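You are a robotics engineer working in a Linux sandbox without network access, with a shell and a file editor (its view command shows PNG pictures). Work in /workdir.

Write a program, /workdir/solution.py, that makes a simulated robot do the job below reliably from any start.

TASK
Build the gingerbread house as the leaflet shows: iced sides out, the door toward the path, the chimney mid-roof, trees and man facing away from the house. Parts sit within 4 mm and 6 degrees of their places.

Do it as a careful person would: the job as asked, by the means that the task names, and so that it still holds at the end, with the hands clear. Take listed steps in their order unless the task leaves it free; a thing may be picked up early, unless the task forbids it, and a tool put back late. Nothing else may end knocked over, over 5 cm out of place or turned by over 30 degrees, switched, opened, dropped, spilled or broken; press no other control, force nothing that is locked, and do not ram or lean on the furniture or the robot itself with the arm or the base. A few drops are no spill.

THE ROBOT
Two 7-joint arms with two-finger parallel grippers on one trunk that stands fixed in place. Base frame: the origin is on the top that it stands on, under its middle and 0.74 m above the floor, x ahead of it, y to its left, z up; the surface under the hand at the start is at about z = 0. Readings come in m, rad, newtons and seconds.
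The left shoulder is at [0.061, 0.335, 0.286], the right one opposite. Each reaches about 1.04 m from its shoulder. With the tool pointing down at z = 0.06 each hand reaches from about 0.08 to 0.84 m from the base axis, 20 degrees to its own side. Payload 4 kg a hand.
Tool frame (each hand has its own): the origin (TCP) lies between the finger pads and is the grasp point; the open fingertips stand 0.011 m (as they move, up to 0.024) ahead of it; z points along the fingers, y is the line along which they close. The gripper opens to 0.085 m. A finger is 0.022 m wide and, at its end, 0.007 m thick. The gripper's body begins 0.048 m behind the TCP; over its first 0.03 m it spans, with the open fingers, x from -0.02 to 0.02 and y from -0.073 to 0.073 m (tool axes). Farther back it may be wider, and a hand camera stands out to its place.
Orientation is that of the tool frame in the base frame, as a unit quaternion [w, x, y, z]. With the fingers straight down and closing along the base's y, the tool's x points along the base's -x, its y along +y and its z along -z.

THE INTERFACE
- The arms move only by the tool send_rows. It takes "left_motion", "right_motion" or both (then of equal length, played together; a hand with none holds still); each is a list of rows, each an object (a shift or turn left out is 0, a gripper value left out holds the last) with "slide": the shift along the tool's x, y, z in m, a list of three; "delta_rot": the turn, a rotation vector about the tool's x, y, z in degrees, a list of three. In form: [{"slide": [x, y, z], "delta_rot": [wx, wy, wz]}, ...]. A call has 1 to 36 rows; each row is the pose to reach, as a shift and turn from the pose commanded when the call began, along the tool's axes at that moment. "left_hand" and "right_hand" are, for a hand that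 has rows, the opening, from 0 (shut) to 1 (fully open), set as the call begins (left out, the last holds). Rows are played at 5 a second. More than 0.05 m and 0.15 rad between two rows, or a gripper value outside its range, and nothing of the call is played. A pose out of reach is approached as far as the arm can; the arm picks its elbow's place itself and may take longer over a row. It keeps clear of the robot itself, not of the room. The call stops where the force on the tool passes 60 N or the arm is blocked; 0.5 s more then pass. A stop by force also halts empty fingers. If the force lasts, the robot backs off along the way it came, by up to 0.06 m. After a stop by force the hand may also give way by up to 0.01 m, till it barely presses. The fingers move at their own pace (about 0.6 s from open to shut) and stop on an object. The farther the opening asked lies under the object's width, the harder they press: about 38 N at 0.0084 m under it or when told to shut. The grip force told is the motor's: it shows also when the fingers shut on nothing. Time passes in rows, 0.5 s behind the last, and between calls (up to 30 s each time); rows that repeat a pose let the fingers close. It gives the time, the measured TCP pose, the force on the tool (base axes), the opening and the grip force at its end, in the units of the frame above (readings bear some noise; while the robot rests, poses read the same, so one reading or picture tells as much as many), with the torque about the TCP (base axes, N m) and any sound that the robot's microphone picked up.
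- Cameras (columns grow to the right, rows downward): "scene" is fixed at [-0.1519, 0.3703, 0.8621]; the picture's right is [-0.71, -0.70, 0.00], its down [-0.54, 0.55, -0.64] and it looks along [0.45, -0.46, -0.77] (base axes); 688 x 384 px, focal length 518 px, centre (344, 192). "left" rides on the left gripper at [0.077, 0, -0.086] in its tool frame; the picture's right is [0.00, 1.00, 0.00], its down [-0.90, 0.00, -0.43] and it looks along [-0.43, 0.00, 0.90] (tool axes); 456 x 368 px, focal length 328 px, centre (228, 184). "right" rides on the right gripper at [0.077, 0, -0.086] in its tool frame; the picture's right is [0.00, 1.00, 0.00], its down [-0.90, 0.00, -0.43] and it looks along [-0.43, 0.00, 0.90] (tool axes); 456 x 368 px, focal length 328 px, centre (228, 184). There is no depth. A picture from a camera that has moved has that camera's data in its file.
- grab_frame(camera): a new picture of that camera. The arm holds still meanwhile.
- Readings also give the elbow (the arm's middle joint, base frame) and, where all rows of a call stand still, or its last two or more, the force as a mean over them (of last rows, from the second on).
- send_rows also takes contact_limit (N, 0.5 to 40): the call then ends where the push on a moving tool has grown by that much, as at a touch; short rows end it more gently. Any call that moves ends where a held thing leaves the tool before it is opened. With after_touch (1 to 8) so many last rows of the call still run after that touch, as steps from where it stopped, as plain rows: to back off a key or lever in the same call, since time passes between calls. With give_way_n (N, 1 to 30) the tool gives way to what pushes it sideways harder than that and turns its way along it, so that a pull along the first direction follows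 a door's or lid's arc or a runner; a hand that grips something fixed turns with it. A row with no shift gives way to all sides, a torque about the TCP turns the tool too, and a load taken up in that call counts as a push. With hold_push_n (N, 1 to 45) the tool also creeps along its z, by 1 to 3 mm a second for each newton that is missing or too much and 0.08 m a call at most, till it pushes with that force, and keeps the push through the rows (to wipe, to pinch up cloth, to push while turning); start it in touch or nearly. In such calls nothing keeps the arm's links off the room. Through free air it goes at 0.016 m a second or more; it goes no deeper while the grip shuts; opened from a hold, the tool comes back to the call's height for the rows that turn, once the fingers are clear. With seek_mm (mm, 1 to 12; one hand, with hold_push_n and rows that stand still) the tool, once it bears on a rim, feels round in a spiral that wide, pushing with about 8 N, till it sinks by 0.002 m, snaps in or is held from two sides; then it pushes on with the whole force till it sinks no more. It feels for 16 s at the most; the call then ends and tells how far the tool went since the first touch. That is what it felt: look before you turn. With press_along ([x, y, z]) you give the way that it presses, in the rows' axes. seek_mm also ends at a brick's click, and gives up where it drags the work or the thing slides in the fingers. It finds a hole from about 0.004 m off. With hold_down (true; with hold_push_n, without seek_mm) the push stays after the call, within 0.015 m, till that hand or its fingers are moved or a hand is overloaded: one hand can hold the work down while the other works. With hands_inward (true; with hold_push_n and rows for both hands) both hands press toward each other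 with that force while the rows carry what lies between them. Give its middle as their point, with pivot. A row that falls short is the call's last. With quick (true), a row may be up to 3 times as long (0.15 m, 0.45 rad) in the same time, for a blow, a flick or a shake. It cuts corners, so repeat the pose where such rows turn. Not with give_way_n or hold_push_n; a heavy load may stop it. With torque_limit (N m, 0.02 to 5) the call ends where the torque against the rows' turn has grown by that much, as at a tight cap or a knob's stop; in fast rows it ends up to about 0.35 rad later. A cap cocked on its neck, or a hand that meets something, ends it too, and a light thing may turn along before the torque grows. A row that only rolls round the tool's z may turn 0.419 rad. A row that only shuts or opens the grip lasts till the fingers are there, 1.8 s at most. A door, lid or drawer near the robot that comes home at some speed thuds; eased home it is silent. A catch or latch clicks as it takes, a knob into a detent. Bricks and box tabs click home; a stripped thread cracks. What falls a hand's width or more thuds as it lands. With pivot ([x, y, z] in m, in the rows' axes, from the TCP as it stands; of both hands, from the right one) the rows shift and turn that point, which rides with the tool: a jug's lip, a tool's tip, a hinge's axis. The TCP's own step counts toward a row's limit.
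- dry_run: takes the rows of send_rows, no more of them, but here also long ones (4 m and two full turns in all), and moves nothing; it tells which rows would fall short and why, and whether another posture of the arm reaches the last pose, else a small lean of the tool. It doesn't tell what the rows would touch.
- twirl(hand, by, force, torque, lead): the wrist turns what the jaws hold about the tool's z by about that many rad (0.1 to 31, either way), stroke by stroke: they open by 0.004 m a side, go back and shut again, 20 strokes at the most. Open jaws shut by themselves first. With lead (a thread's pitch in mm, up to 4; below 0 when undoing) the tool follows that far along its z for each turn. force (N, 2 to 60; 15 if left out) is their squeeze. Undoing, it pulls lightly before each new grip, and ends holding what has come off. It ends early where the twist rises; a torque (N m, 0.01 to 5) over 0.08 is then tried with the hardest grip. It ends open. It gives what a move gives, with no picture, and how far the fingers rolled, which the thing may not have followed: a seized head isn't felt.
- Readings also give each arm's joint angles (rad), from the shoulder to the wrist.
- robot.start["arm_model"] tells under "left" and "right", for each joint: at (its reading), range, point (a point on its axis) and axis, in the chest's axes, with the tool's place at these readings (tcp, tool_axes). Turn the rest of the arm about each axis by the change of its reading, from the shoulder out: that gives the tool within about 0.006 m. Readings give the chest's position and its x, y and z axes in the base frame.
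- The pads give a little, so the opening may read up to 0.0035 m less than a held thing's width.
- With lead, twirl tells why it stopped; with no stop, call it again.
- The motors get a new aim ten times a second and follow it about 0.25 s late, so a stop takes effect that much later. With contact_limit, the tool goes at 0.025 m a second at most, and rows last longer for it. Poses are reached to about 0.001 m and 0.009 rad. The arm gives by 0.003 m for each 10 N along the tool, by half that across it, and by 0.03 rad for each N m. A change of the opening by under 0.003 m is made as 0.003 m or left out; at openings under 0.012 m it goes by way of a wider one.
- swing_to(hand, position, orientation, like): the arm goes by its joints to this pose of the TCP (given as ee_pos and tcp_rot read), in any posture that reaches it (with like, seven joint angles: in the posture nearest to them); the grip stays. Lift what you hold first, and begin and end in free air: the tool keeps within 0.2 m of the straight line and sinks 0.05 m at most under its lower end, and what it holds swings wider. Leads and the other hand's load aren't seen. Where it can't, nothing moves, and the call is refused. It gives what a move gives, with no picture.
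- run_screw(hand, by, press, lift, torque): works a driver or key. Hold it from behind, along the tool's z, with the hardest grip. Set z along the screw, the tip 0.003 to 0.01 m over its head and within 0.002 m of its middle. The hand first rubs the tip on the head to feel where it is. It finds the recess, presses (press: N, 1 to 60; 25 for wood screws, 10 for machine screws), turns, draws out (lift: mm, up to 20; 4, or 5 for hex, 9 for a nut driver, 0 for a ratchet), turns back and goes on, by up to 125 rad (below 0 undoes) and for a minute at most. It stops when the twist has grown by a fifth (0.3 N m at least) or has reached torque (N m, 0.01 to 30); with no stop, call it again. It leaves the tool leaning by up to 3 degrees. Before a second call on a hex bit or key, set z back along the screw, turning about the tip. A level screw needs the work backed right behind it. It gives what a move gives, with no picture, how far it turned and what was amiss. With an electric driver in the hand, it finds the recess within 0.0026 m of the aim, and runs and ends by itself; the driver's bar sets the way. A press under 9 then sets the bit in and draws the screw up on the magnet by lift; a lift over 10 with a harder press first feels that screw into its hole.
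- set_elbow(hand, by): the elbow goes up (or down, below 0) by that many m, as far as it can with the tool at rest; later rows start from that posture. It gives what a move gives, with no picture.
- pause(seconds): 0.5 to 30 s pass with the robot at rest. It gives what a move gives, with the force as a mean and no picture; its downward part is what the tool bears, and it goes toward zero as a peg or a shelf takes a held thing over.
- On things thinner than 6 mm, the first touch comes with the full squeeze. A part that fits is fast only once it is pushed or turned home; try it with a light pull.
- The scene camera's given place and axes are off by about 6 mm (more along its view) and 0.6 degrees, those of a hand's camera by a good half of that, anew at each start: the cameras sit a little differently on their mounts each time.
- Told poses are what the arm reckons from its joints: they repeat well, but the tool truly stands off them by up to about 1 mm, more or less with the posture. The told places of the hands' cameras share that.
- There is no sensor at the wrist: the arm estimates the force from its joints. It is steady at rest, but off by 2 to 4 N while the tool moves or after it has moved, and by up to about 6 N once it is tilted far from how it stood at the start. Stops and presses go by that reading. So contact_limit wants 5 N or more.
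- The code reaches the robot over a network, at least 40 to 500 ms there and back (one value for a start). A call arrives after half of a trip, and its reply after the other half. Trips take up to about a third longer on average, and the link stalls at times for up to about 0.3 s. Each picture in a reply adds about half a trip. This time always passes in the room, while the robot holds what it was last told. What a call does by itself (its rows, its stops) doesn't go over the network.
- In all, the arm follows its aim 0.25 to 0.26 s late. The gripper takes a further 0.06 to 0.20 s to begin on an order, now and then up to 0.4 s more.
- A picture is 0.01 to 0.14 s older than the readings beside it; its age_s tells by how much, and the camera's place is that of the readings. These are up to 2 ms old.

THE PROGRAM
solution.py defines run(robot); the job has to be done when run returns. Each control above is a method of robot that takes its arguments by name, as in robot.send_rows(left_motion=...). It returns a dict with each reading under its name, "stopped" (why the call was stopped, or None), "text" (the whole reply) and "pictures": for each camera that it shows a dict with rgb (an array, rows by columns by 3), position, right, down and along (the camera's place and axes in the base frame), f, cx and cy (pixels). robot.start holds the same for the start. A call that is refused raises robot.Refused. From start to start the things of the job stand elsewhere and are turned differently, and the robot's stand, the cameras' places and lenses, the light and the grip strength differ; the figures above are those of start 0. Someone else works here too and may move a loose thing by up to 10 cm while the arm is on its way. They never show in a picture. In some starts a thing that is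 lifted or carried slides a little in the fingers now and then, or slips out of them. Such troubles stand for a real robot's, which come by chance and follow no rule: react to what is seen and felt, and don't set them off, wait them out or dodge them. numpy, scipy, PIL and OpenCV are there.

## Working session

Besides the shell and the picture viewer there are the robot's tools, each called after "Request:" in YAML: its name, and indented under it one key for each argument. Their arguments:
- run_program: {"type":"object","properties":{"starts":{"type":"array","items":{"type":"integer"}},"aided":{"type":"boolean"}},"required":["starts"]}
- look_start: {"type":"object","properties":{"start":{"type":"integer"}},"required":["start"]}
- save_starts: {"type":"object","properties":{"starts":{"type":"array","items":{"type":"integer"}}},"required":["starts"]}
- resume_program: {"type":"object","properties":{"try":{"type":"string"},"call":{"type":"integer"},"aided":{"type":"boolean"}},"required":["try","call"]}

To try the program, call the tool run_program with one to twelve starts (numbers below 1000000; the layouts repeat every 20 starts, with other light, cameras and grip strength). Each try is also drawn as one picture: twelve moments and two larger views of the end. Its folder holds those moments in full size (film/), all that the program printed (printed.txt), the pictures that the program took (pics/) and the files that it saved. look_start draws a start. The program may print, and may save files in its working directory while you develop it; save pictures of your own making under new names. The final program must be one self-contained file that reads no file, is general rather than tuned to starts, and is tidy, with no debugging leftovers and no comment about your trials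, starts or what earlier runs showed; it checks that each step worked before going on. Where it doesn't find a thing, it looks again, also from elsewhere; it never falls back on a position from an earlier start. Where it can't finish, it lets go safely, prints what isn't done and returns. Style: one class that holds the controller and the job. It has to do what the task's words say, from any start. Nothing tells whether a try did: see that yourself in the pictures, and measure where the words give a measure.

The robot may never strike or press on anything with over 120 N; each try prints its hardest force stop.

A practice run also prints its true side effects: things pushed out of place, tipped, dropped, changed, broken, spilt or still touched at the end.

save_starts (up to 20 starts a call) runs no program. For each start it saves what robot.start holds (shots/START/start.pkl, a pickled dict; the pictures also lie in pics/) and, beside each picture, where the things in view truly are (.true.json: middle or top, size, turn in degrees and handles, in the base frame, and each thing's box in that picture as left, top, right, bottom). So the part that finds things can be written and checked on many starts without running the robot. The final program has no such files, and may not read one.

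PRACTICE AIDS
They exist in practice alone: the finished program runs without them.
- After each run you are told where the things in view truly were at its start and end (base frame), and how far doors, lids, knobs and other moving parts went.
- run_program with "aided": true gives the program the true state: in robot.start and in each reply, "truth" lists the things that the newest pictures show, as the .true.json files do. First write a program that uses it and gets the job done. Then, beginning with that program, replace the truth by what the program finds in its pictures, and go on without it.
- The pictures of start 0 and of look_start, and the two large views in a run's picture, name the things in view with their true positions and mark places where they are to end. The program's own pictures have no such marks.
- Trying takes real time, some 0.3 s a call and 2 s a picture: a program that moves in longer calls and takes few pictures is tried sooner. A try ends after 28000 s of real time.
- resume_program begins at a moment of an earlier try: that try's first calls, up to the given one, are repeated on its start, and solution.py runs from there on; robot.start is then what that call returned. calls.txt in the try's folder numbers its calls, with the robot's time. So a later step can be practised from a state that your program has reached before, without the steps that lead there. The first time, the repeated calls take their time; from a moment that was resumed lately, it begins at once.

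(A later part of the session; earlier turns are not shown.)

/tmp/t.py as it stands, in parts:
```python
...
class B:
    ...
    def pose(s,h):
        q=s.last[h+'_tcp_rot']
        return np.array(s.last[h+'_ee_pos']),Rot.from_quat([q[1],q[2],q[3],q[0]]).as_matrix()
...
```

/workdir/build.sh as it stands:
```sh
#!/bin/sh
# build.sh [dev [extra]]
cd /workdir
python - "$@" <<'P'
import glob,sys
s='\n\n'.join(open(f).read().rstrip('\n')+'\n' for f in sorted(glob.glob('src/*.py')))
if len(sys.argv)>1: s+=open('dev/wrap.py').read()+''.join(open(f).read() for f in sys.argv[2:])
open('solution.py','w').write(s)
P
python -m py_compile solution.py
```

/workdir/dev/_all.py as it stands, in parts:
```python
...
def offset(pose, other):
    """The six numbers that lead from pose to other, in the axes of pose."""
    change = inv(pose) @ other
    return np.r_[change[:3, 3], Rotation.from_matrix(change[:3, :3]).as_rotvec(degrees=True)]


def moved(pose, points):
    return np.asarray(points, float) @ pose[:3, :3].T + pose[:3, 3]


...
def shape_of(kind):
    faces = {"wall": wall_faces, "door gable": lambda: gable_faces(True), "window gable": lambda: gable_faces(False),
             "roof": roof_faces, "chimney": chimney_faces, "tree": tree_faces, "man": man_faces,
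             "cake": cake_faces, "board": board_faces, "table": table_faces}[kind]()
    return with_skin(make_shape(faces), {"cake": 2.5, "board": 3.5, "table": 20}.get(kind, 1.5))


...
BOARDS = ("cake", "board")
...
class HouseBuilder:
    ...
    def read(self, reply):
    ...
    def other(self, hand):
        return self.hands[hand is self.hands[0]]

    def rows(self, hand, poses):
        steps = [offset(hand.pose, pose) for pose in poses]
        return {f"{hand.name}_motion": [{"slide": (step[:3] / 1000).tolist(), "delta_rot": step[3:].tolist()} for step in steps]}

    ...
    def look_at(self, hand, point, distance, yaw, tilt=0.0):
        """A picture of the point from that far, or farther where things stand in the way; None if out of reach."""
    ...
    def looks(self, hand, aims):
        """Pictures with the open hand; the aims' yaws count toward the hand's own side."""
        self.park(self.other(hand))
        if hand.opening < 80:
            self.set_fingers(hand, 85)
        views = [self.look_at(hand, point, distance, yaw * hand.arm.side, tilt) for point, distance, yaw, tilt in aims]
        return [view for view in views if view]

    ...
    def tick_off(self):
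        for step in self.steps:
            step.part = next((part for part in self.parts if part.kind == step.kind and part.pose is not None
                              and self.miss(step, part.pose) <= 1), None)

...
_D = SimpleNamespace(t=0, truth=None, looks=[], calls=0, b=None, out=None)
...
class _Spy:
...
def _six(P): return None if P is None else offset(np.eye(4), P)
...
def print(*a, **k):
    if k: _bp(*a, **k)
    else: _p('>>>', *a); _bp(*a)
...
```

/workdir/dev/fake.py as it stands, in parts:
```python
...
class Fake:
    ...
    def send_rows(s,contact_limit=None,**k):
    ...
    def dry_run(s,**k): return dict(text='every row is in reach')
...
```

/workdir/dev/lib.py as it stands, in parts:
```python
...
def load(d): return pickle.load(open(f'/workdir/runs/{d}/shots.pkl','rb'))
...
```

Request:
run_program:
  starts: [200,201,202,203,204,205,206,207,208,209]

```text
start 200: the program ran to its end; ended at 526 s after 293 calls; force stops 0; side effects: none; picture: runs/025_start200/film.png
truly, at the start (base frame, m): cake board middle [0.309, 0.02, 0.022], turned -91.0 degrees; gingerbread wall middle [0.224, 0.212, 0.044], turned -91.0 degrees; gingerbread wall middle [0.284, 0.21, 0.044], turned -91.0 degrees; gingerbread door gable middle [0.349, 0.214, 0.062], turned -91.0 degrees; gingerbread window gable middle [0.419, 0.212, 0.062], turned -91.0 degrees; gingerbread roof middle [0.309, -0.17, 0.023], turned -91.0 degrees; gingerbread roof middle [0.409, -0.173, 0.023], turned -91.0 degrees; gingerbread chimney middle [0.343, -0.302, 0.033], turned -28.0 degrees; gingerbread tree middle [0.231, -0.124, 0.045], turned -91.0 degrees; gingerbread man middle [0.23, -0.191, 0.042], turned -91.0 degrees; gingerbread tree middle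 [0.228, -0.258, 0.045], turned -91.0 degrees; leaflet middle [0.598, -0.169, 0.133], turned -88.0 degrees; yellow t-shirt middle [0.624, 0.186, 0.035], its own corners (two of the hem, then the upper outer ends) [[0.648, 0.126, 0.001], [0.601, 0.177, 0.001], [0.635, 0.292, 0.001], [0.663, 0.21, 0.001]], the middle of its top edge [0.645, 0.202, 0.077], 17% lying open; parts board middle [0.314, 0.02, 0.011], turned -91.0 degrees
truly, at the end (base frame, m): cake board middle [0.309, 0.02, 0.022], turned -91.0 degrees; gingerbread wall middle [0.341, 0.056, 0.054], turned 179.0 degrees; gingerbread wall middle [0.339, -0.02, 0.054], turned -1.0 degrees; gingerbread door gable middle [0.3, 0.019, 0.072], turned -91.0 degrees; gingerbread window gable middle [0.38, 0.017, 0.072], turned 89.0 degrees; gingerbread roof middle [0.341, 0.054, 0.107], turned 179.0 degrees; gingerbread roof middle [0.338, -0.018, 0.107], turned -1.0 degrees; gingerbread chimney middle [0.339, 0.018, 0.138], turned -91.0 degrees; gingerbread tree middle [0.256, -0.052, 0.055], turned -91.0 degrees; gingerbread man middle [0.227, -0.008, 0.052], turned -91.0 degrees; gingerbread tree middle [0.259, 0.093, 0.055], turned -91.0 degrees
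The gingerbread house is built.

start 201: the program ran to its end; ended at 527 s after 288 calls; force stops 0; side effects: none; picture: runs/025_start201/film.png
truly, at the start (base frame, m): cake board middle [0.299, 0.028, 0.022], turned -93.0 degrees; gingerbread wall middle [0.22, 0.223, 0.044], turned -93.0 degrees; gingerbread wall middle [0.28, 0.219, 0.044], turned -93.0 degrees; gingerbread door gable middle [0.345, 0.22, 0.062], turned -93.0 degrees; gingerbread window gable middle [0.415, 0.216, 0.062], turned -93.0 degrees; gingerbread roof middle [0.282, -0.151, 0.023], turned 107.0 degrees; gingerbread roof middle [0.392, -0.168, 0.023], turned -93.0 degrees; gingerbread chimney middle [0.398, -0.294, 0.033], turned 57.0 degrees; gingerbread tree middle [0.216, -0.112, 0.045], turned -93.0 degrees; gingerbread man middle [0.212, -0.179, 0.042], turned -93.0 degrees; gingerbread tree middle [0.208, -0.247, 0.045], turned -93.0 degrees; leaflet middle [0.602, -0.139, 0.133], turned -92.0 degrees; yellow t-shirt middle [0.624, 0.186, 0.035], its own corners (two of the hem, then the upper outer ends) [[0.648, 0.126, 0.001], [0.601, 0.177, 0.001], [0.635, 0.292, 0.001], [0.663, 0.21, 0.001]], the middle of its top edge [0.645, 0.202, 0.077], 17% lying open; parts board middle [0.304, 0.028, 0.011], turned -93.0 degrees
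truly, at the end (base frame, m): cake board middle [0.299, 0.028, 0.022], turned -93.0 degrees; gingerbread wall middle [0.332, 0.065, 0.054], turned 177.0 degrees; gingerbread wall middle [0.327, -0.011, 0.054], turned -3.0 degrees; gingerbread door gable middle [0.29, 0.029, 0.072], turned -93.0 degrees; gingerbread window gable middle [0.369, 0.025, 0.072], turned 87.0 degrees; gingerbread roof middle [0.33, 0.063, 0.107], turned 177.0 degrees; gingerbread roof middle [0.327, -0.008, 0.107], turned -3.0 degrees; gingerbread chimney middle [0.328, 0.027, 0.138], turned 87.0 degrees; gingerbread tree middle [0.252, 0.103, 0.055], turned -93.0 degrees; gingerbread man middle [0.216, 0.002, 0.052], turned -94.0 degrees; gingerbread tree middle [0.243, -0.04, 0.055], turned -94.0 degrees
The gingerbread house is built.

start 202: the program ran to its end; ended at 655 s after 344 calls; force stops 0; side effects: none; picture: runs/025_start202/film.png
truly, at the start (base frame, m): cake board middle [0.335, 0.015, 0.022], turned 178.0 degrees; gingerbread wall middle [0.233, 0.214, 0.044], turned -91.0 degrees; gingerbread wall middle [0.293, 0.213, 0.044], turned -91.0 degrees; gingerbread door gable middle [0.358, 0.218, 0.062], turned -91.0 degrees; gingerbread window gable middle [0.428, 0.217, 0.062], turned -91.0 degrees; gingerbread roof middle [0.323, -0.167, 0.023], turned -91.0 degrees; gingerbread roof middle [0.423, -0.168, 0.023], turned -91.0 degrees; gingerbread chimney middle [0.286, -0.302, 0.033], turned 169.0 degrees; gingerbread tree middle [0.245, -0.121, 0.045], turned -91.0 degrees; gingerbread man middle [0.244, -0.188, 0.042], turned -91.0 degrees; gingerbread tree middle [0.244, -0.256, 0.045], turned -91.0 degrees; yellow t-shirt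 middle [0.624, 0.186, 0.035], its own corners (two of the hem, then the upper outer ends) [[0.648, 0.126, 0.001], [0.601, 0.177, 0.001], [0.635, 0.292, 0.001], [0.663, 0.211, 0.001]], the middle of its top edge [0.645, 0.202, 0.077], 17% lying open; leaflet middle [0.6, -0.175, 0.133], turned -90.0 degrees; parts board middle [0.326, 0.023, 0.011], turned -91.0 degrees
truly, at the end (base frame, m): cake board middle [0.335, 0.015, 0.022], turned 178.0 degrees; gingerbread wall middle [0.372, -0.017, 0.054], turned 88.0 degrees; gingerbread wall middle [0.296, -0.014, 0.054], turned -92.0 degrees; gingerbread door gable middle [0.336, 0.025, 0.072], turned 178.0 degrees; gingerbread window gable middle [0.333, -0.055, 0.072], turned -2.0 degrees; gingerbread roof middle [0.299, -0.014, 0.107], turned -92.0 degrees; gingerbread roof middle [0.37, -0.016, 0.107], turned 88.0 degrees; gingerbread chimney middle [0.334, -0.015, 0.138], turned 178.0 degrees; gingerbread tree middle [0.409, 0.064, 0.055], turned 178.0 degrees; gingerbread man middle [0.308, 0.098, 0.052], turned 178.0 degrees; gingerbread tree middle [0.266, 0.07, 0.055], turned 178.0 degrees
Looking again: the right hand got no hold on the roof.
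The gingerbread house is built.

start 203: the program ran to its end; ended at 558 s after 290 calls; force stops 0; side effects: none; picture: runs/025_start203/film.png
truly, at the start (base frame, m): cake board middle [0.326, 0.035, 0.022], turned -91.0 degrees; gingerbread wall middle [0.241, 0.227, 0.044], turned -91.0 degrees; gingerbread wall middle [0.301, 0.225, 0.044], turned -91.0 degrees; gingerbread door gable middle [0.366, 0.229, 0.062], turned -91.0 degrees; gingerbread window gable middle [0.436, 0.227, 0.062], turned -91.0 degrees; gingerbread roof middle [0.325, -0.155, 0.023], turned -91.0 degrees; gingerbread roof middle [0.425, -0.158, 0.023], turned -91.0 degrees; gingerbread chimney middle [0.308, -0.272, 0.033], turned -1.0 degrees; gingerbread tree middle [0.248, -0.108, 0.045], turned -91.0 degrees; gingerbread man middle [0.246, -0.175, 0.042], turned -91.0 degrees; gingerbread tree middle [0.244, -0.243, 0.045], turned -91.0 degrees; leaflet middle [0.6, -0.175, 0.133], turned -90.0 degrees; yellow t-shirt middle [0.624, 0.186, 0.035], its own corners (two of the hem, then the upper outer ends) [[0.648, 0.126, 0.001], [0.601, 0.177, 0.001], [0.635, 0.292, 0.001], [0.663, 0.211, 0.001]], the middle of its top edge [0.645, 0.202, 0.077], 17% lying open; parts board middle [0.331, 0.035, 0.011], turned -91.0 degrees
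truly, at the end (base frame, m): cake board middle [0.326, 0.035, 0.022], turned -91.0 degrees; gingerbread wall middle [0.357, 0.072, 0.054], turned 178.0 degrees; gingerbread wall middle [0.355, -0.004, 0.054], turned -2.0 degrees; gingerbread door gable middle [0.317, 0.036, 0.072], turned -91.0 degrees; gingerbread window gable middle [0.396, 0.033, 0.072], turned 88.0 degrees; gingerbread roof middle [0.357, 0.07, 0.107], turned 178.0 degrees; gingerbread roof middle [0.356, -0.001, 0.107], turned -2.0 degrees; gingerbread chimney middle [0.356, 0.034, 0.138], turned 88.0 degrees; gingerbread tree middle [0.276, 0.108, 0.055], turned -91.0 degrees; gingerbread man middle [0.243, 0.006, 0.052], turned -91.0 degrees; gingerbread tree middle [0.272, -0.037, 0.055], turned -91.0 degrees
The gingerbread house is built.

start 204: the program ran to its end; ended at 725 s after 367 calls; force stops 0; side effects: none; picture: runs/025_start204/film.png
truly, at the start (base frame, m): cake board middle [0.322, 0.021, 0.022], turned -89.0 degrees; gingerbread wall middle [0.23, 0.21, 0.044], turned -89.0 degrees; gingerbread wall middle [0.29, 0.211, 0.044], turned -89.0 degrees; gingerbread door gable middle [0.355, 0.217, 0.062], turned -89.0 degrees; gingerbread window gable middle [0.425, 0.218, 0.062], turned -89.0 degrees; gingerbread roof middle [0.329, -0.169, 0.023], turned -89.0 degrees; gingerbread roof middle [0.429, -0.167, 0.023], turned -89.0 degrees; gingerbread chimney middle [0.282, -0.337, 0.015], turned 90.0 degrees; gingerbread tree middle [0.25, -0.125, 0.045], turned -89.0 degrees; gingerbread man middle [0.251, -0.192, 0.042], turned -89.0 degrees; gingerbread tree middle [0.252, -0.26, 0.045], turned -89.0 degrees; leaflet middle [0.6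, -0.175, 0.133], turned -90.0 degrees; yellow t-shirt middle [0.624, 0.186, 0.035], its own corners (two of the hem, then the upper outer ends) [[0.648, 0.126, 0.001], [0.601, 0.177, 0.001], [0.635, 0.292, 0.001], [0.663, 0.21, 0.001]], the middle of its top edge [0.645, 0.202, 0.077], 17% lying open; parts board middle [0.327, 0.021, 0.011], turned -89.0 degrees
truly, at the end (base frame, m): cake board middle [0.323, 0.021, 0.022], turned -89.0 degrees; gingerbread wall middle [0.352, 0.06, 0.054], turned -179.0 degrees; gingerbread wall middle [0.353, -0.016, 0.054], turned 1.0 degrees; gingerbread door gable middle [0.312, 0.021, 0.072], turned -89.0 degrees; gingerbread window gable middle [0.392, 0.022, 0.072], turned 91.0 degrees; gingerbread roof middle [0.352, 0.057, 0.107], turned -179.0 degrees; gingerbread roof middle [0.353, -0.014, 0.107], turned 1.0 degrees; gingerbread chimney middle [0.352, 0.022, 0.138], turned 91.0 degrees; gingerbread tree middle [0.27, 0.093, 0.055], turned -89.0 degrees; gingerbread man middle [0.241, -0.011, 0.052], turned -89.0 degrees; gingerbread tree middle [0.272, -0.051, 0.055], turned -89.0 degrees
Looking again: row 1 steps farther than a row can; nothing moved.
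Looking again: row 1 steps farther than a row can; nothing moved.
Looking again: row 1 steps farther than a row can; nothing moved.
Looking again: the roof slipped out of the right hand.
The gingerbread house is built.

start 205: the program ran to its end; ended at 618 s after 295 calls; force stops 0; side effects: none; picture: runs/025_start205/film.png
truly, at the start (base frame, m): cake board middle [0.326, 0.006, 0.022], turned -91.0 degrees; gingerbread wall middle [0.24, 0.197, 0.044], turned -91.0 degrees; gingerbread wall middle [0.3, 0.196, 0.044], turned -91.0 degrees; gingerbread door gable middle [0.365, 0.2, 0.062], turned -91.0 degrees; gingerbread window gable middle [0.435, 0.198, 0.062], turned -91.0 degrees; gingerbread roof middle [0.326, -0.185, 0.023], turned -91.0 degrees; gingerbread roof middle [0.426, -0.187, 0.023], turned -91.0 degrees; gingerbread chimney middle [0.284, -0.305, 0.033], turned 61.0 degrees; gingerbread tree middle [0.248, -0.138, 0.045], turned -91.0 degrees; gingerbread man middle [0.247, -0.205, 0.042], turned -91.0 degrees; gingerbread tree middle [0.246, -0.273, 0.045], turned -91.0 degrees; leaflet middle [0.6, -0.175, 0.133], turned -90.0 degrees; yellow t-shirt middle [0.624, 0.186, 0.035], its own corners (two of the hem, then the upper outer ends) [[0.648, 0.126, 0.001], [0.601, 0.177, 0.001], [0.635, 0.292, 0.001], [0.663, 0.21, 0.001]], the middle of its top edge [0.645, 0.202, 0.077], 17% lying open; parts board middle [0.331, 0.005, 0.011], turned -91.0 degrees
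truly, at the end (base frame, m): cake board middle [0.326, 0.005, 0.022], turned -91.0 degrees; gingerbread wall middle [0.357, 0.042, 0.054], turned 179.0 degrees; gingerbread wall middle [0.356, -0.034, 0.054], turned -1.0 degrees; gingerbread door gable middle [0.316, 0.005, 0.072], turned -91.0 degrees; gingerbread window gable middle [0.397, 0.003, 0.072], turned 89.0 degrees; gingerbread roof middle [0.358, 0.04, 0.107], turned 179.0 degrees; gingerbread roof middle [0.355, -0.031, 0.107], turned -1.0 degrees; gingerbread chimney middle [0.357, 0.004, 0.138], turned 89.0 degrees; gingerbread tree middle [0.276, 0.077, 0.055], turned -91.0 degrees; gingerbread man middle [0.244, -0.024, 0.052], turned -91.0 degrees; gingerbread tree middle [0.272, -0.066, 0.055], turned -91.0 degrees
The gingerbread house is built.

start 206: the program ran to its end; ended at 555 s after 294 calls; force stops 0; side effects: none; picture: runs/025_start206/film.png
truly, at the start (base frame, m): cake board middle [0.319, 0.002, 0.022], turned -90.0 degrees; gingerbread wall middle [0.23, 0.192, 0.044], turned -90.0 degrees; gingerbread wall middle [0.29, 0.192, 0.044], turned -90.0 degrees; gingerbread door gable middle [0.355, 0.197, 0.062], turned -90.0 degrees; gingerbread window gable middle [0.425, 0.196, 0.062], turned -90.0 degrees; gingerbread roof middle [0.322, -0.188, 0.023], turned -90.0 degrees; gingerbread roof middle [0.422, -0.189, 0.023], turned -90.0 degrees; gingerbread chimney middle [0.438, -0.299, 0.033], turned 62.0 degrees; gingerbread tree middle [0.243, -0.143, 0.045], turned -90.0 degrees; gingerbread man middle [0.243, -0.21, 0.042], turned -90.0 degrees; gingerbread tree middle [0.242, -0.278, 0.045], turned -90.0 degrees; yellow t-shirt middle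 [0.624, 0.186, 0.035], its own corners (two of the hem, then the upper outer ends) [[0.648, 0.126, 0.001], [0.601, 0.177, 0.001], [0.635, 0.292, 0.001], [0.663, 0.21, 0.001]], the middle of its top edge [0.645, 0.202, 0.077], 17% lying open; leaflet middle [0.595, -0.157, 0.133], turned -88.0 degrees; parts board middle [0.324, 0.002, 0.011], turned -90.0 degrees
truly, at the end (base frame, m): cake board middle [0.319, 0.002, 0.022], turned -90.0 degrees; gingerbread wall middle [0.35, 0.039, 0.054], turned 179.0 degrees; gingerbread wall middle [0.349, -0.037, 0.054], turned 0.0 degrees; gingerbread door gable middle [0.309, 0.001, 0.072], turned -91.0 degrees; gingerbread window gable middle [0.389, 0.001, 0.072], turned 90.0 degrees; gingerbread roof middle [0.35, 0.037, 0.107], turned 180.0 degrees; gingerbread roof middle [0.349, -0.034, 0.107], turned 0.0 degrees; gingerbread chimney middle [0.35, 0.001, 0.138], turned -90.0 degrees; gingerbread tree middle [0.267, 0.073, 0.055], turned -90.0 degrees; gingerbread man middle [0.237, -0.029, 0.052], turned -90.0 degrees; gingerbread tree middle [0.267, -0.069, 0.055], turned -91.0 degrees
The gingerbread house is built.

start 207: the program ran to its end; ended at 611 s after 296 calls; force stops 0; side effects: none; picture: runs/025_start207/film.png
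truly, at the start (base frame, m): cake board middle [0.36, 0.042, 0.022], turned -6.0 degrees; gingerbread wall middle [0.228, 0.221, 0.044], turned -90.0 degrees; gingerbread wall middle [0.288, 0.221, 0.044], turned -90.0 degrees; gingerbread door gable middle [0.353, 0.227, 0.062], turned -90.0 degrees; gingerbread window gable middle [0.423, 0.227, 0.062], turned -90.0 degrees; gingerbread roof middle [0.325, -0.158, 0.023], turned -90.0 degrees; gingerbread roof middle [0.434, -0.184, 0.023], turned -92.0 degrees; gingerbread chimney middle [0.452, -0.291, 0.033], turned -177.0 degrees; gingerbread tree middle [0.245, -0.114, 0.045], turned -90.0 degrees; gingerbread man middle [0.246, -0.181, 0.042], turned -90.0 degrees; gingerbread tree middle [0.246, -0.249, 0.045], turned -90.0 degrees; leaflet middle [0.6, -0.175, 0.133], turned -90.0 degrees; yellow t-shirt middle [0.624, 0.186, 0.035], its own corners (two of the hem, then the upper outer ends) [[0.648, 0.126, 0.001], [0.601, 0.177, 0.001], [0.635, 0.292, 0.001], [0.663, 0.21, 0.001]], the middle of its top edge [0.645, 0.202, 0.077], 17% lying open; parts board middle [0.324, 0.032, 0.011], turned -90.0 degrees
truly, at the end (base frame, m): cake board middle [0.36, 0.042, 0.022], turned -6.0 degrees; gingerbread wall middle [0.402, 0.067, 0.054], turned 83.0 degrees; gingerbread wall middle [0.326, 0.076, 0.054], turned -97.0 degrees; gingerbread door gable middle [0.359, 0.031, 0.072], turned -6.0 degrees; gingerbread window gable middle [0.368, 0.111, 0.072], turned 173.0 degrees; gingerbread roof middle [0.399, 0.067, 0.106], turned 83.0 degrees; gingerbread roof middle [0.328, 0.076, 0.107], turned -97.0 degrees; gingerbread chimney middle [0.364, 0.071, 0.138], turned -7.0 degrees; gingerbread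 tree middle [0.283, -0.002, 0.055], turned -6.0 degrees; gingerbread man middle [0.381, -0.043, 0.052], turned -6.0 degrees
The gingerbread house is built.

start 208: the program ran to its end; ended at 548 s after 293 calls; force stops 0; side effects: none; picture: runs/025_start208/film.png
truly, at the start (base frame, m): cake board middle [0.319, 0.044, 0.022], turned -90.0 degrees; gingerbread wall middle [0.229, 0.234, 0.044], turned -90.0 degrees; gingerbread wall middle [0.289, 0.234, 0.044], turned -90.0 degrees; gingerbread door gable middle [0.354, 0.239, 0.062], turned -90.0 degrees; gingerbread window gable middle [0.424, 0.239, 0.062], turned -90.0 degrees; gingerbread roof middle [0.323, -0.146, 0.023], turned -90.0 degrees; gingerbread roof middle [0.423, -0.146, 0.023], turned -90.0 degrees; gingerbread chimney middle [0.455, -0.242, 0.033], turned 120.0 degrees; gingerbread tree middle [0.244, -0.101, 0.045], turned -90.0 degrees; gingerbread man middle [0.244, -0.168, 0.042], turned -90.0 degrees; gingerbread tree middle [0.244, -0.236, 0.045], turned -90.0 degrees; leaflet middle [0.586, -0.156, 0.133], turned -90.0 degrees; yellow t-shirt middle [0.624, 0.186, 0.035], its own corners (two of the hem, then the upper outer ends) [[0.648, 0.126, 0.001], [0.601, 0.177, 0.001], [0.635, 0.292, 0.001], [0.663, 0.21, 0.001]], the middle of its top edge [0.645, 0.202, 0.077], 17% lying open; parts board middle [0.324, 0.044, 0.011], turned -90.0 degrees
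truly, at the end (base frame, m): cake board middle [0.319, 0.044, 0.022], turned -90.0 degrees; gingerbread wall middle [0.349, 0.006, 0.054], turned 0.0 degrees; gingerbread wall middle [0.349, 0.082, 0.054], turned -180.0 degrees; gingerbread door gable middle [0.309, 0.044, 0.072], turned -90.0 degrees; gingerbread window gable middle [0.389, 0.044, 0.072], turned 90.0 degrees; gingerbread roof middle [0.35, 0.08, 0.107], turned 180.0 degrees; gingerbread roof middle [0.349, 0.009, 0.107], turned 0.0 degrees; gingerbread chimney middle [0.348, 0.044, 0.138], turned 90.0 degrees; gingerbread tree middle [0.267, 0.116, 0.055], turned -90.0 degrees; gingerbread man middle [0.237, 0.013, 0.052], turned -90.0 degrees; gingerbread tree middle [0.267, -0.028, 0.055], turned -90.0 degrees
The gingerbread house is built.

start 209: the program ran to its end; ended at 643 s after 337 calls; force stops 0; side effects: none; picture: runs/025_start209/film.png
truly, at the start (base frame, m): cake board middle [0.319, 0.013, 0.022], turned -89.0 degrees; gingerbread wall middle [0.287, 0.203, 0.044], turned -89.0 degrees; gingerbread door gable middle [0.352, 0.209, 0.062], turned -89.0 degrees; gingerbread window gable middle [0.422, 0.209, 0.062], turned -89.0 degrees; gingerbread roof middle [0.325, -0.176, 0.023], turned -89.0 degrees; gingerbread roof middle [0.425, -0.176, 0.023], turned -89.0 degrees; gingerbread chimney middle [0.302, -0.269, 0.033], turned 57.0 degrees; gingerbread tree middle [0.245, -0.132, 0.045], turned -89.0 degrees; gingerbread man middle [0.246, -0.199, 0.042], turned -89.0 degrees; gingerbread tree middle [0.246, -0.267, 0.045], turned -89.0 degrees; leaflet middle [0.6, -0.175, 0.133], turned -90.0 degrees; yellow t-shirt middle [0.624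, 0.186, 0.035], its own corners (two of the hem, then the upper outer ends) [[0.648, 0.126, 0.001], [0.601, 0.177, 0.001], [0.635, 0.292, 0.001], [0.663, 0.21, 0.001]], the middle of its top edge [0.645, 0.202, 0.077], 17% lying open; parts board middle [0.324, 0.014, 0.011], turned -89.0 degrees
truly, at the end (base frame, m): cake board middle [0.319, 0.013, 0.022], turned -89.0 degrees; gingerbread wall middle [0.35, -0.024, 0.054], turned 0.0 degrees; gingerbread wall middle [0.349, 0.052, 0.054], turned 180.0 degrees; gingerbread door gable middle [0.309, 0.014, 0.072], turned -90.0 degrees; gingerbread window gable middle [0.39, 0.014, 0.072], turned 90.0 degrees; gingerbread roof middle [0.349, 0.05, 0.107], turned -180.0 degrees; gingerbread roof middle [0.35, -0.021, 0.107], turned 0.0 degrees; gingerbread chimney middle [0.349, 0.014, 0.138], turned 90.0 degrees; gingerbread tree middle [0.267, 0.084, 0.055], turned -90.0 degrees; gingerbread man middle [0.237, -0.018, 0.052], turned -90.0 degrees; gingerbread tree middle [0.268, -0.06, 0.055], turned -89.0 degrees
Looking again: row 1 steps farther than a row can; nothing moved.
Looking again: row 1 steps farther than a row can; nothing moved.
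Looking again: row 1 steps farther than a row can; nothing moved.
The gingerbread house is built.
```

```bash
cd /workdir; for r in 204 209; do echo == $r; W=200 ./lg 025_start$r '>>>' 3 | head -40; done; echo == 202; W=200 ./lg 025_start202 '>>>' 8 | head -24
```

```text
== 204
[176.0 c76] STOP touch row 12 [[0.0, -1.7, 0.8]]
[176.0 c77] held L26 wall [-0.1 -0.1 -0.1 -0. -0.1 0.] [0. 0. 0.] sup 0.89 0.89 w 6.1 
[176.0 c77] miss seat 0.15 [-0.2 -0.5 0. 0.1 0. -0.1]
[181.7 c82] >>> Looking again: row 1 steps farther than a row can; nothing moved.
[181.7 c82] SURVEY
[187.9 c85] >>> Looking again: row 1 steps farther than a row can; nothing moved.
[187.9 c85] SURVEY
[195.6 c87] >>> Looking again: row 1 steps farther than a row can; nothing moved.
--
[368.1 c175] fingers right ask 15.8 w 17.9 F 6.7
[370.7 c178] held L57 roof [0.8 -0.1 -0.2 -0.1 0.2 0.1] sup 0.97 w 17.9 
[378.1 c180] STOP stopped in row 10 (right hand): the held thing left the tool; the commanded pose is now the measured one [[2.2, 0.1, -1.0]]
[378.1 c180] >>> Looking again: the roof slipped out of the right hand.
--
[718.6 c365] refit L117 tree [-0.2 -0.1 0.2 -0.1 0.1 -0.6] sup 0.90 share 0.60 len 102 
[718.6 c365] refit L117 tree [0. -0.3 0. -0.7 -0. -0.2] sup 0.94 share 0.60 len 106 
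[718.6 c365] refit L117 chimney [0. 0.3 -0.2 -0.1 0.4 0.2] sup 0.93 share 0.57 len 212 
[725.3 c367] >>> The gingerbread house is built.
== 209
[190.6 c84] refit L28 wall [-0.6 0.4 -0.3 -0.2 0.2 -0.1] sup 0.93 share 0.66 len 327 
[190.6 c84] miss check 0.21 [-0.3 0.3 -0.5 -0. 0.3 -0.]
[190.6 c84] PLAN door gable [352. 207.9 11.3 -0.1 -0.1 -89.7] left grasp [0. 0. 83.8 0. 180. 0.] w 5.8 cost 0.15 
[198.4 c87] >>> Looking again: row 1 steps farther than a row can; nothing moved.
[198.4 c87] SURVEY
[203.2 c90] >>> Looking again: row 1 steps farther than a row can; nothing moved.
[203.2 c90] SURVEY
[206.9 c92] >>> Looking again: row 1 steps farther than a row can; nothing moved.
--
[636.7 c335] refit L107 tree [0.4 -0.4 -0.9 -0.4 -0.1 -0.] sup 0.88 share 0.58 len 94 
[636.7 c335] refit L107 tree [-0.2 -0. -0.8 -0.2 0.1 0.2] sup 0.91 share 0.55 len 107 
[636.7 c335] refit L107 chimney [-0.2 -0.1 -0.2 -0.1 0.3 0.2] sup 0.77 share 0.52 len 210 
[643.5 c337] >>> The gingerbread house is built.
== 202
[279.3 c147] miss seat 0.55 [0.2 -0.2 1.8 0.2 0.1 0.1]
[287.3 c152] cake [0.1 -0.6 0. 0. 0. -0.1] sup 0.87 len 757 
[287.3 c152] refit L51 roof [0.2 -0.5 -1.2 -0.5 -0.5 0.1] sup 1.00 share 0.74 len 901 
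[287.3 c152] miss check 0.33 [0.8 -0.3 0.7 -0.3 -0.4 0.2]
[287.3 c152] PLAN roof [387.2 -167.7 15. -69. 69.7 -69.7] right grasp [0. -28.8 34. -90. -0. -0.] w 18.6 cost 0.83 
[302.9 c160] refit L52 roof [0.7 -0.5 -0.1 -0.1 -0.3 -0.1] sup 0.99 share 0.70 len 482 
[302.9 c160] refit L52 roof [-0.1 -0.2 -0. 0. -0. 0.] sup 0.99 share 0.71 len 485 
[302.9 c160] close roof [387.1 -168.3 15.2 -69.1 69.5 -69.5] 
[321.3 c171] >>> Looking again: the right hand got no hold on the roof.
--
[627.6 c333] cake [0.3 -0.1 0. 0. 0. 0.2] sup 0.84 len 590 
[627.6 c333] refit L103 man [2.5 -0.4 -1. -0. -2. 0.9] sup 0.97 share 0.65 len 113 
[627.6 c333] miss check 0.17 [-0. -0.1 -0.1 -0.4 0.4 0.7]
[648.2 c342] calibrate left True sup 0.90 [0.5 -0.8 8.1 0. 0.2 -0.4] 
[648.2 c342] refit L106 man [0.3 -0.2 -0.1 -0.3 -0.7 -0.2] sup 0.92 share 0.62 len 84 
[648.2 c342] refit L106 tree [-0. 0.2 -0.3 -0.1 -0.2 0.4] sup 0.88 share 0.64 len 99 
[648.2 c342] refit L106 tree [-0.3 -0.1 -1.3 -0.6 -0.1 0.3] sup 0.92 share 0.69 len 106 
[648.2 c342] refit L106 chimney [-0. -0.2 -0.9 -0.5 0.5 0.4] sup 1.00 share 0.59 len 142 
[655.1 c344] >>> The gingerbread house is built.
```

View /workdir/runs/025_start207/film.png

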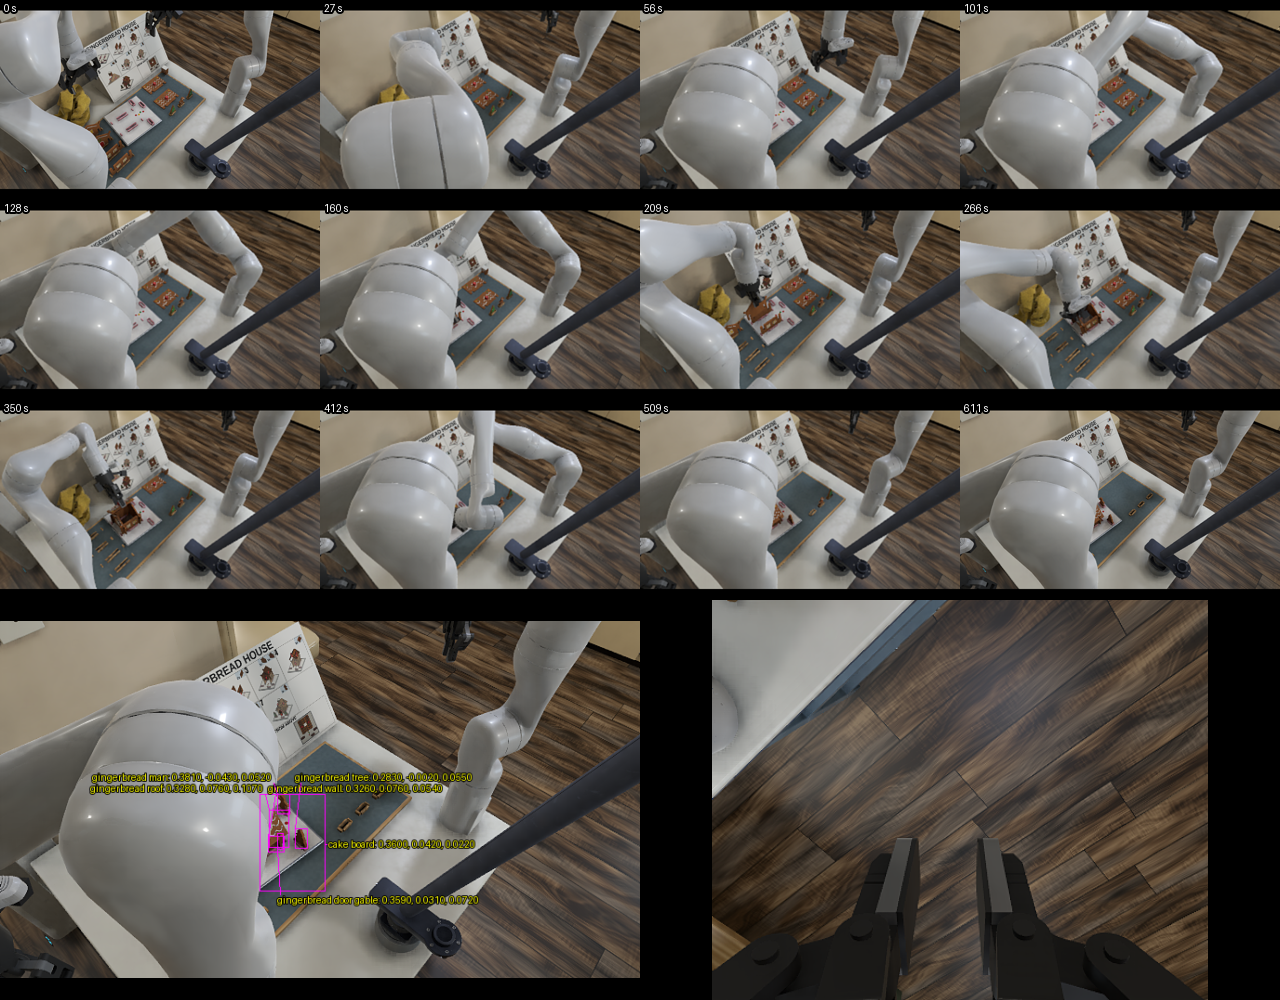

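```bash
cd /workdir && sed -n 76,96p runs/025_start204/calls.txt; echo; sed -n 82,98p runs/025_start209/calls.txt; W=200 ./lg 025_start204 '>>>' 6 | sed -n 1,26p; python - <<'P'
import pickle
L=pickle.load(open('/workdir/runs/025_start207/looks.pkl','rb')); print(len(L))
P
n=$(python -c "import pickle;print(len(pickle.load(open('/workdir/runs/025_start207/looks.pkl','rb'))))"); python -m dev.sh 025_start207 $((n-3)),$((n-2)),$((n-1)) 3 1
```

```text
76 176.0 s send_rows
77 176.0 s grab_frame
78 177.8 s send_rows
79 180.0 s send_rows
80 180.0 s grab_frame
81 181.7 s send_rows
82 183.5 s send_rows
83 187.9 s send_rows
84 195.6 s send_rows
85 201.1 s send_rows
86 201.1 s grab_frame
87 207.2 s send_rows
88 209.4 s send_rows
89 209.5 s grab_frame
90 214.5 s send_rows
91 217.1 s send_rows
92 217.2 s grab_frame
93 219.9 s send_rows
94 219.9 s grab_frame
95 223.0 s send_rows
96 223.1 s grab_frame

82 184.3 s send_rows
83 190.6 s send_rows
84 190.7 s grab_frame
85 197.0 s send_rows
86 198.4 s send_rows
87 200.2 s send_rows
88 203.2 s send_rows
89 206.9 s send_rows
90 212.6 s send_rows
91 212.6 s grab_frame
92 218.6 s send_rows
93 220.6 s send_rows
94 220.7 s grab_frame
95 225.7 s send_rows
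96 228.0 s send_rows
97 228.0 s grab_frame
98 230.7 s send_rows
[169.3 c72] cake [-0.2 -0.4 0. 0. 0. -0.] sup 0.96 len 310 
[171.4 c74] held L25 wall [-0.1 0. -0.1 0.3 -0.1 -0.] [0. 0. 0.] sup 0.90 0.90 w 6.1 
[171.4 c74] cake [0. 0.2 0. 0. 0. -0.] sup 0.88 len 213 
[176.0 c76] STOP touch row 12 [[0.0, -1.7, 0.8]]
[176.0 c77] held L26 wall [-0.1 -0.1 -0.1 -0. -0.1 0.] [0. 0. 0.] sup 0.89 0.89 w 6.1 
[176.0 c77] miss seat 0.15 [-0.2 -0.5 0. 0.1 0. -0.1]
[181.7 c82] >>> Looking again: row 1 steps farther than a row can; nothing moved.
[181.7 c82] SURVEY
[187.9 c85] >>> Looking again: row 1 steps farther than a row can; nothing moved.
[187.9 c85] SURVEY
[195.6 c87] >>> Looking again: row 1 steps farther than a row can; nothing moved.
--
[362.6 c173] refit L56 roof [0.2 -0.2 0.2 -0.1 -0.1 0.1] sup 1.00 share 0.75 len 480 
[362.6 c173] refit L56 roof [0. -0. -0. -0. -0. 0.] sup 0.99 share 0.75 len 483 
[362.6 c173] close roof [393.7 -167.8 15. -69.7 68.6 -68.6] 
[368.1 c175] fingers right ask 15.8 w 17.9 F 6.7
[370.7 c178] held L57 roof [0.8 -0.1 -0.2 -0.1 0.2 0.1] sup 0.97 w 17.9 
[378.1 c180] STOP stopped in row 10 (right hand): the held thing left the tool; the commanded pose is now the measured one [[2.2, 0.1, -1.0]]
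[378.1 c180] >>> Looking again: the roof slipped out of the right hand.
--
[701.5 c357] miss check 0.30 [0.9 -0.3 -0.3 -0.4 -0.5 -0.1]
[718.6 c365] calibrate left True sup 0.94 [-0.1 -4.6 3.2 0.3 0. 0.4] 
[718.6 c365] refit L117 man [-0.4 0. 0.4 0.1 0.4 -0.2] sup 0.95 share 0.60 len 102 
[718.6 c365] refit L117 tree [-0.2 -0.1 0.2 -0.1 0.1 -0.6] sup 0.90 share 0.60 len 102 
[718.6 c365] refit L117 tree [0. -0.3 0. -0.7 -0. -0.2] sup 0.94 share 0.60 len 106 
[718.6 c365] refit L117 chimney [0. 0.3 -0.2 -0.1 0.4 0.2] sup 0.93 share 0.57 len 212 
93
```

View /workdir/view/a.png

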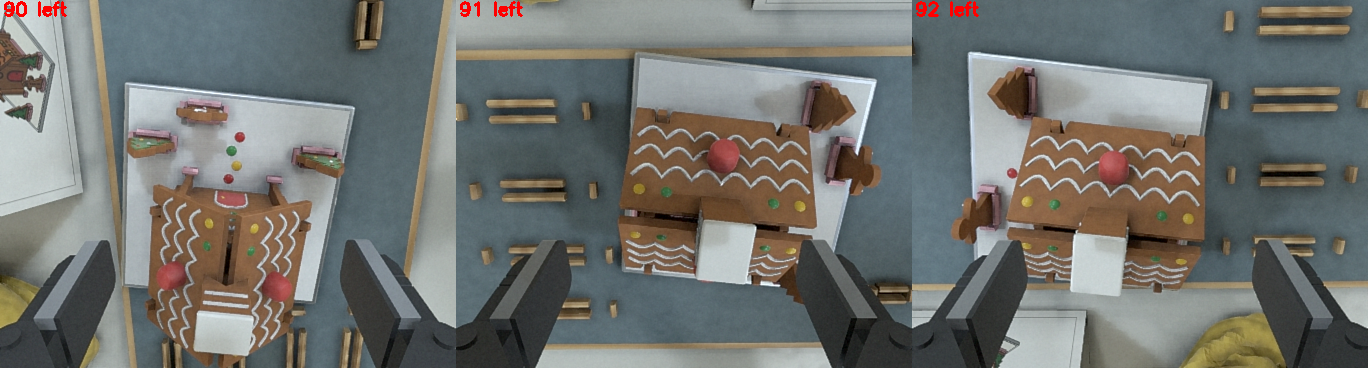

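```bash
cd /workdir && cat > t2.py <<'P'
from dev.rp import *
R=Run('025_start204')
for i,l in enumerate(R.L):
    if 76<=l['call']<=90: print(i,l['call'],l['cam'],l['by'],six(l['tool']).round(1))
l=R.L[27]
th=[(k,P.tolist()) for k,P in l['things']]
open('dev/ex19.py','w').write('''
def run(robot):
    _D.out = open('log.txt', 'w')
    b = _D.b = HouseBuilder(_Spy(robot))
    for k,P in %r:
        P=np.array(P)
        if k=='table': continue
        if k in BOARDS: setattr(b,k,P)
        else: next(p for p in b.parts if p.kind==k and p.pose is None).pose=P
    b.tick_off(); hand=b.hands[%d]; b.other(hand).parked=True
    part=[s.part for s in b.steps if s.part][-1]
    play0=b.play
    def play(hand,poses,**o):
        print('joints',hand.joints.round(2).tolist(),'n',len(poses))
        for P in poses: print('   ',_six(P))
        print(robot.dry_run(**b.rows(hand,poses[:20]))['text'])
        r=robot.send_rows(**b.rows(hand,poses[:20]+poses[19:20])); print(r['stopped'],r['text']); b.read(r); print(offset(hand.pose,poses[:20][-1]))
    b.play=play
    middle = moved(part.pose, shape_of(part.kind).middle)
    outward = -part.pose[:3, 1]
    yaw = np.degrees(np.arctan2(-outward[1], -outward[0]))
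    b.look_at(hand, middle, 200, yaw)
'''%(th,int(l['cam']=='right')))
P
./py t2.py && ./build.sh dev dev/ex19.py
```

```text
26 77 right seat [352.5  60.4  68.8 179.9   1.1   0.1]
27 80 right check [352.1  60.3 139.  179.9   1.1   0.1]
28 89 right look_at [ 322.8   60.5  212.9 -122.  -121.6  -11. ]
```

Request:
resume_program:
  try: "025_start204"
  call: 80

```text
start 204: the program ran to its end; ended at 182 s after 3 calls; force stops 0; side effects: none; picture: runs/026_start204/film.png
truly, at the start (base frame, m): cake board middle [0.322, 0.021, 0.022], turned -89.0 degrees; gingerbread wall middle [0.23, 0.21, 0.044], turned -89.0 degrees; gingerbread wall middle [0.29, 0.211, 0.044], turned -89.0 degrees; gingerbread door gable middle [0.355, 0.217, 0.062], turned -89.0 degrees; gingerbread window gable middle [0.425, 0.218, 0.062], turned -89.0 degrees; gingerbread roof middle [0.329, -0.169, 0.023], turned -89.0 degrees; gingerbread roof middle [0.429, -0.167, 0.023], turned -89.0 degrees; gingerbread chimney middle [0.282, -0.337, 0.015], turned 90.0 degrees; gingerbread tree middle [0.25, -0.125, 0.045], turned -89.0 degrees; gingerbread man middle [0.251, -0.192, 0.042], turned -89.0 degrees; gingerbread tree middle [0.252, -0.26, 0.045], turned -89.0 degrees; leaflet middle [0.6, -0.175, 0.133], turned -90.0 degrees; yellow t-shirt middle [0.624, 0.186, 0.035], its own corners (two of the hem, then the upper outer ends) [[0.648, 0.126, 0.001], [0.601, 0.177, 0.001], [0.635, 0.292, 0.001], [0.663, 0.21, 0.001]], the middle of its top edge [0.645, 0.202, 0.077], 17% lying open; parts board middle [0.327, 0.021, 0.011], turned -89.0 degrees
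truly, at the end (base frame, m): cake board middle [0.322, 0.021, 0.022], turned -89.0 degrees; gingerbread wall middle [0.352, 0.06, 0.054], turned -179.0 degrees; gingerbread wall middle [0.353, -0.017, 0.054], turned 1.0 degrees; gingerbread door gable middle [0.355, 0.217, 0.062], turned -89.0 degrees; gingerbread window gable middle [0.425, 0.218, 0.062], turned -89.0 degrees; gingerbread roof middle [0.329, -0.169, 0.023], turned -89.0 degrees; gingerbread roof middle [0.429, -0.167, 0.023], turned -89.0 degrees; gingerbread chimney middle [0.282, -0.337, 0.015], turned 90.0 degrees; gingerbread tree middle [0.25, -0.125, 0.045], turned -89.0 degrees; gingerbread man middle [0.251, -0.192, 0.042], turned -89.0 degrees; gingerbread tree middle [0.252, -0.26, 0.045], turned -89.0 degrees; parts board middle [0.327, 0.021, 0.011], turned -89.0 degrees; yellow t-shirt middle [0.624, 0.186, 0.035], its own corners (two of the hem, then the upper outer ends) [[0.648, 0.126, 0.001], [0.601, 0.177, 0.001], [0.635, 0.292, 0.001], [0.663, 0.21, 0.001]], the middle of its top edge [0.645, 0.202, 0.077], 17% lying open; leaflet middle [0.6, -0.175, 0.133], turned -90.0 degrees
296.1  -72.8  -38.3 -118.7]
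    [ 390.2   27.2  301.6  -75.3  -34.7 -120.3]
    [ 422.5    9.   307.7  -79.2  -31.8 -120.9]
    [ 456.3   -5.8  314.   -84.2  -29.6 -120.9]
    [ 491.4  -17.3  320.3  -90.2  -28.1 -120.1]
    [ 528.   -21.7  322.5  -98.2  -28.3 -117.7]
    [ 555.3  -19.6  324.  -105.8  -30.  -114.4]
    [ 576.4  -14.2  325.  -113.   -32.8 -110.4]
    [ 590.1   -5.7  325.5 -119.6  -36.7 -105.8]
    [ 596.7    4.3  325.6 -125.3  -41.4 -100.7]
    [ 600.2   15.   325.6 -130.5  -46.5  -95.2]
    [ 596.    25.6  325.6 -134.6  -52.4  -89.3]
    [ 590.7   36.2  325.6 -138.3  -58.4  -83. ]
    [ 578.9   45.4  325.6 -140.9  -65.   -76.6]
    [ 566.4   54.5  325.6 -143.   -71.5  -69.8]
    [ 549.3   61.4  325.6 -144.1  -78.2  -62.8]
    [ 531.1   67.9  325.6 -144.6  -84.9  -55.7]
    [ 510.5   72.5  325.4 -144.3  -91.5  -48.4]
    [ 488.1   75.8  325.  -143.2  -98.   -40.9]
    [ 464.9   78.1  324.5 -141.5 -104.3  -33.3]
    [ 439.8   78.   324.1 -139.  -110.3  -25.7]
    [ 414.7   78.   323.7 -136.1 -116.1  -18. ]
    [ 388.    74.8  323.3 -132.3 -121.4  -10.3]
    [ 361.4   71.5  322.9 -128.1 -126.4   -2.6]
    [352.3  70.4 298.  126.5 128.   -0. ]
    [352.3  70.4 260.4 126.5 128.   -0. ]
    [352.3  70.4 222.8 126.5 128.   -0. ]
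    [352.3  70.4 185.2 126.5 128.   -0. ]
    [352.3  70.4 147.7 126.5 128.   -0. ]
right hand would fall short: row 5, 12 (row 5: the arm would meet the robot's body; short by 0.008 m and 0.052 rad; another posture of the arm reaches the last pose)
None t: 182.2
left_ee_pos: [0.269, 0.4995, 0.299]
left_tcp_rot: [-0.001, 0.907, -0.422, 0.002]
left_wrist_force: [-0.5, 1.0, -0.5]
left_moment: [-0.24, -0.19, 0.18]
left_gripper_width: 0.0851
left_gripper_force: 0.0
left_joint angles: [-0.658, -0.073, 0.03, 1.958, -0.002, 1.255, 1.559]
left_elbow: [0.0321, 0.316, 0.705]
right_ee_pos: [0.3553, 0.1324, 0.1699]
right_tcp_rot: [-0.084, 0.977, 0.16, 0.112]
right_wrist_force: [1.8, -0.9, 0.8]
right_moment: [-0.04, 0.05, 0.07]
right_gripper_width: 0.0201
right_gripper_force: 0.1
right_joint angles: [-1.431, -1.321, -1.251, 1.646, 1.649, -1.665, -2.84]
right_elbow: [-0.0071, 0.0738, 0.3839]
right hand out of reach, approached as far as the arm can: row 5 (row 5: the arm would meet the robot's body; short by 0.008 m and 0.052 rad)
right joints allow a turn about the tool's z of: [0.175, -5.934]
chest position: [0.0, -0.0, 0.2857]
chest axes: [[1.0, 0.0, 0.0], [0.0, 1.0, 0.0], [0.0, 0.0, 1.0]]
[ -42.9 -103.8  -96.2   28.8   79.6  -42.4]
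```

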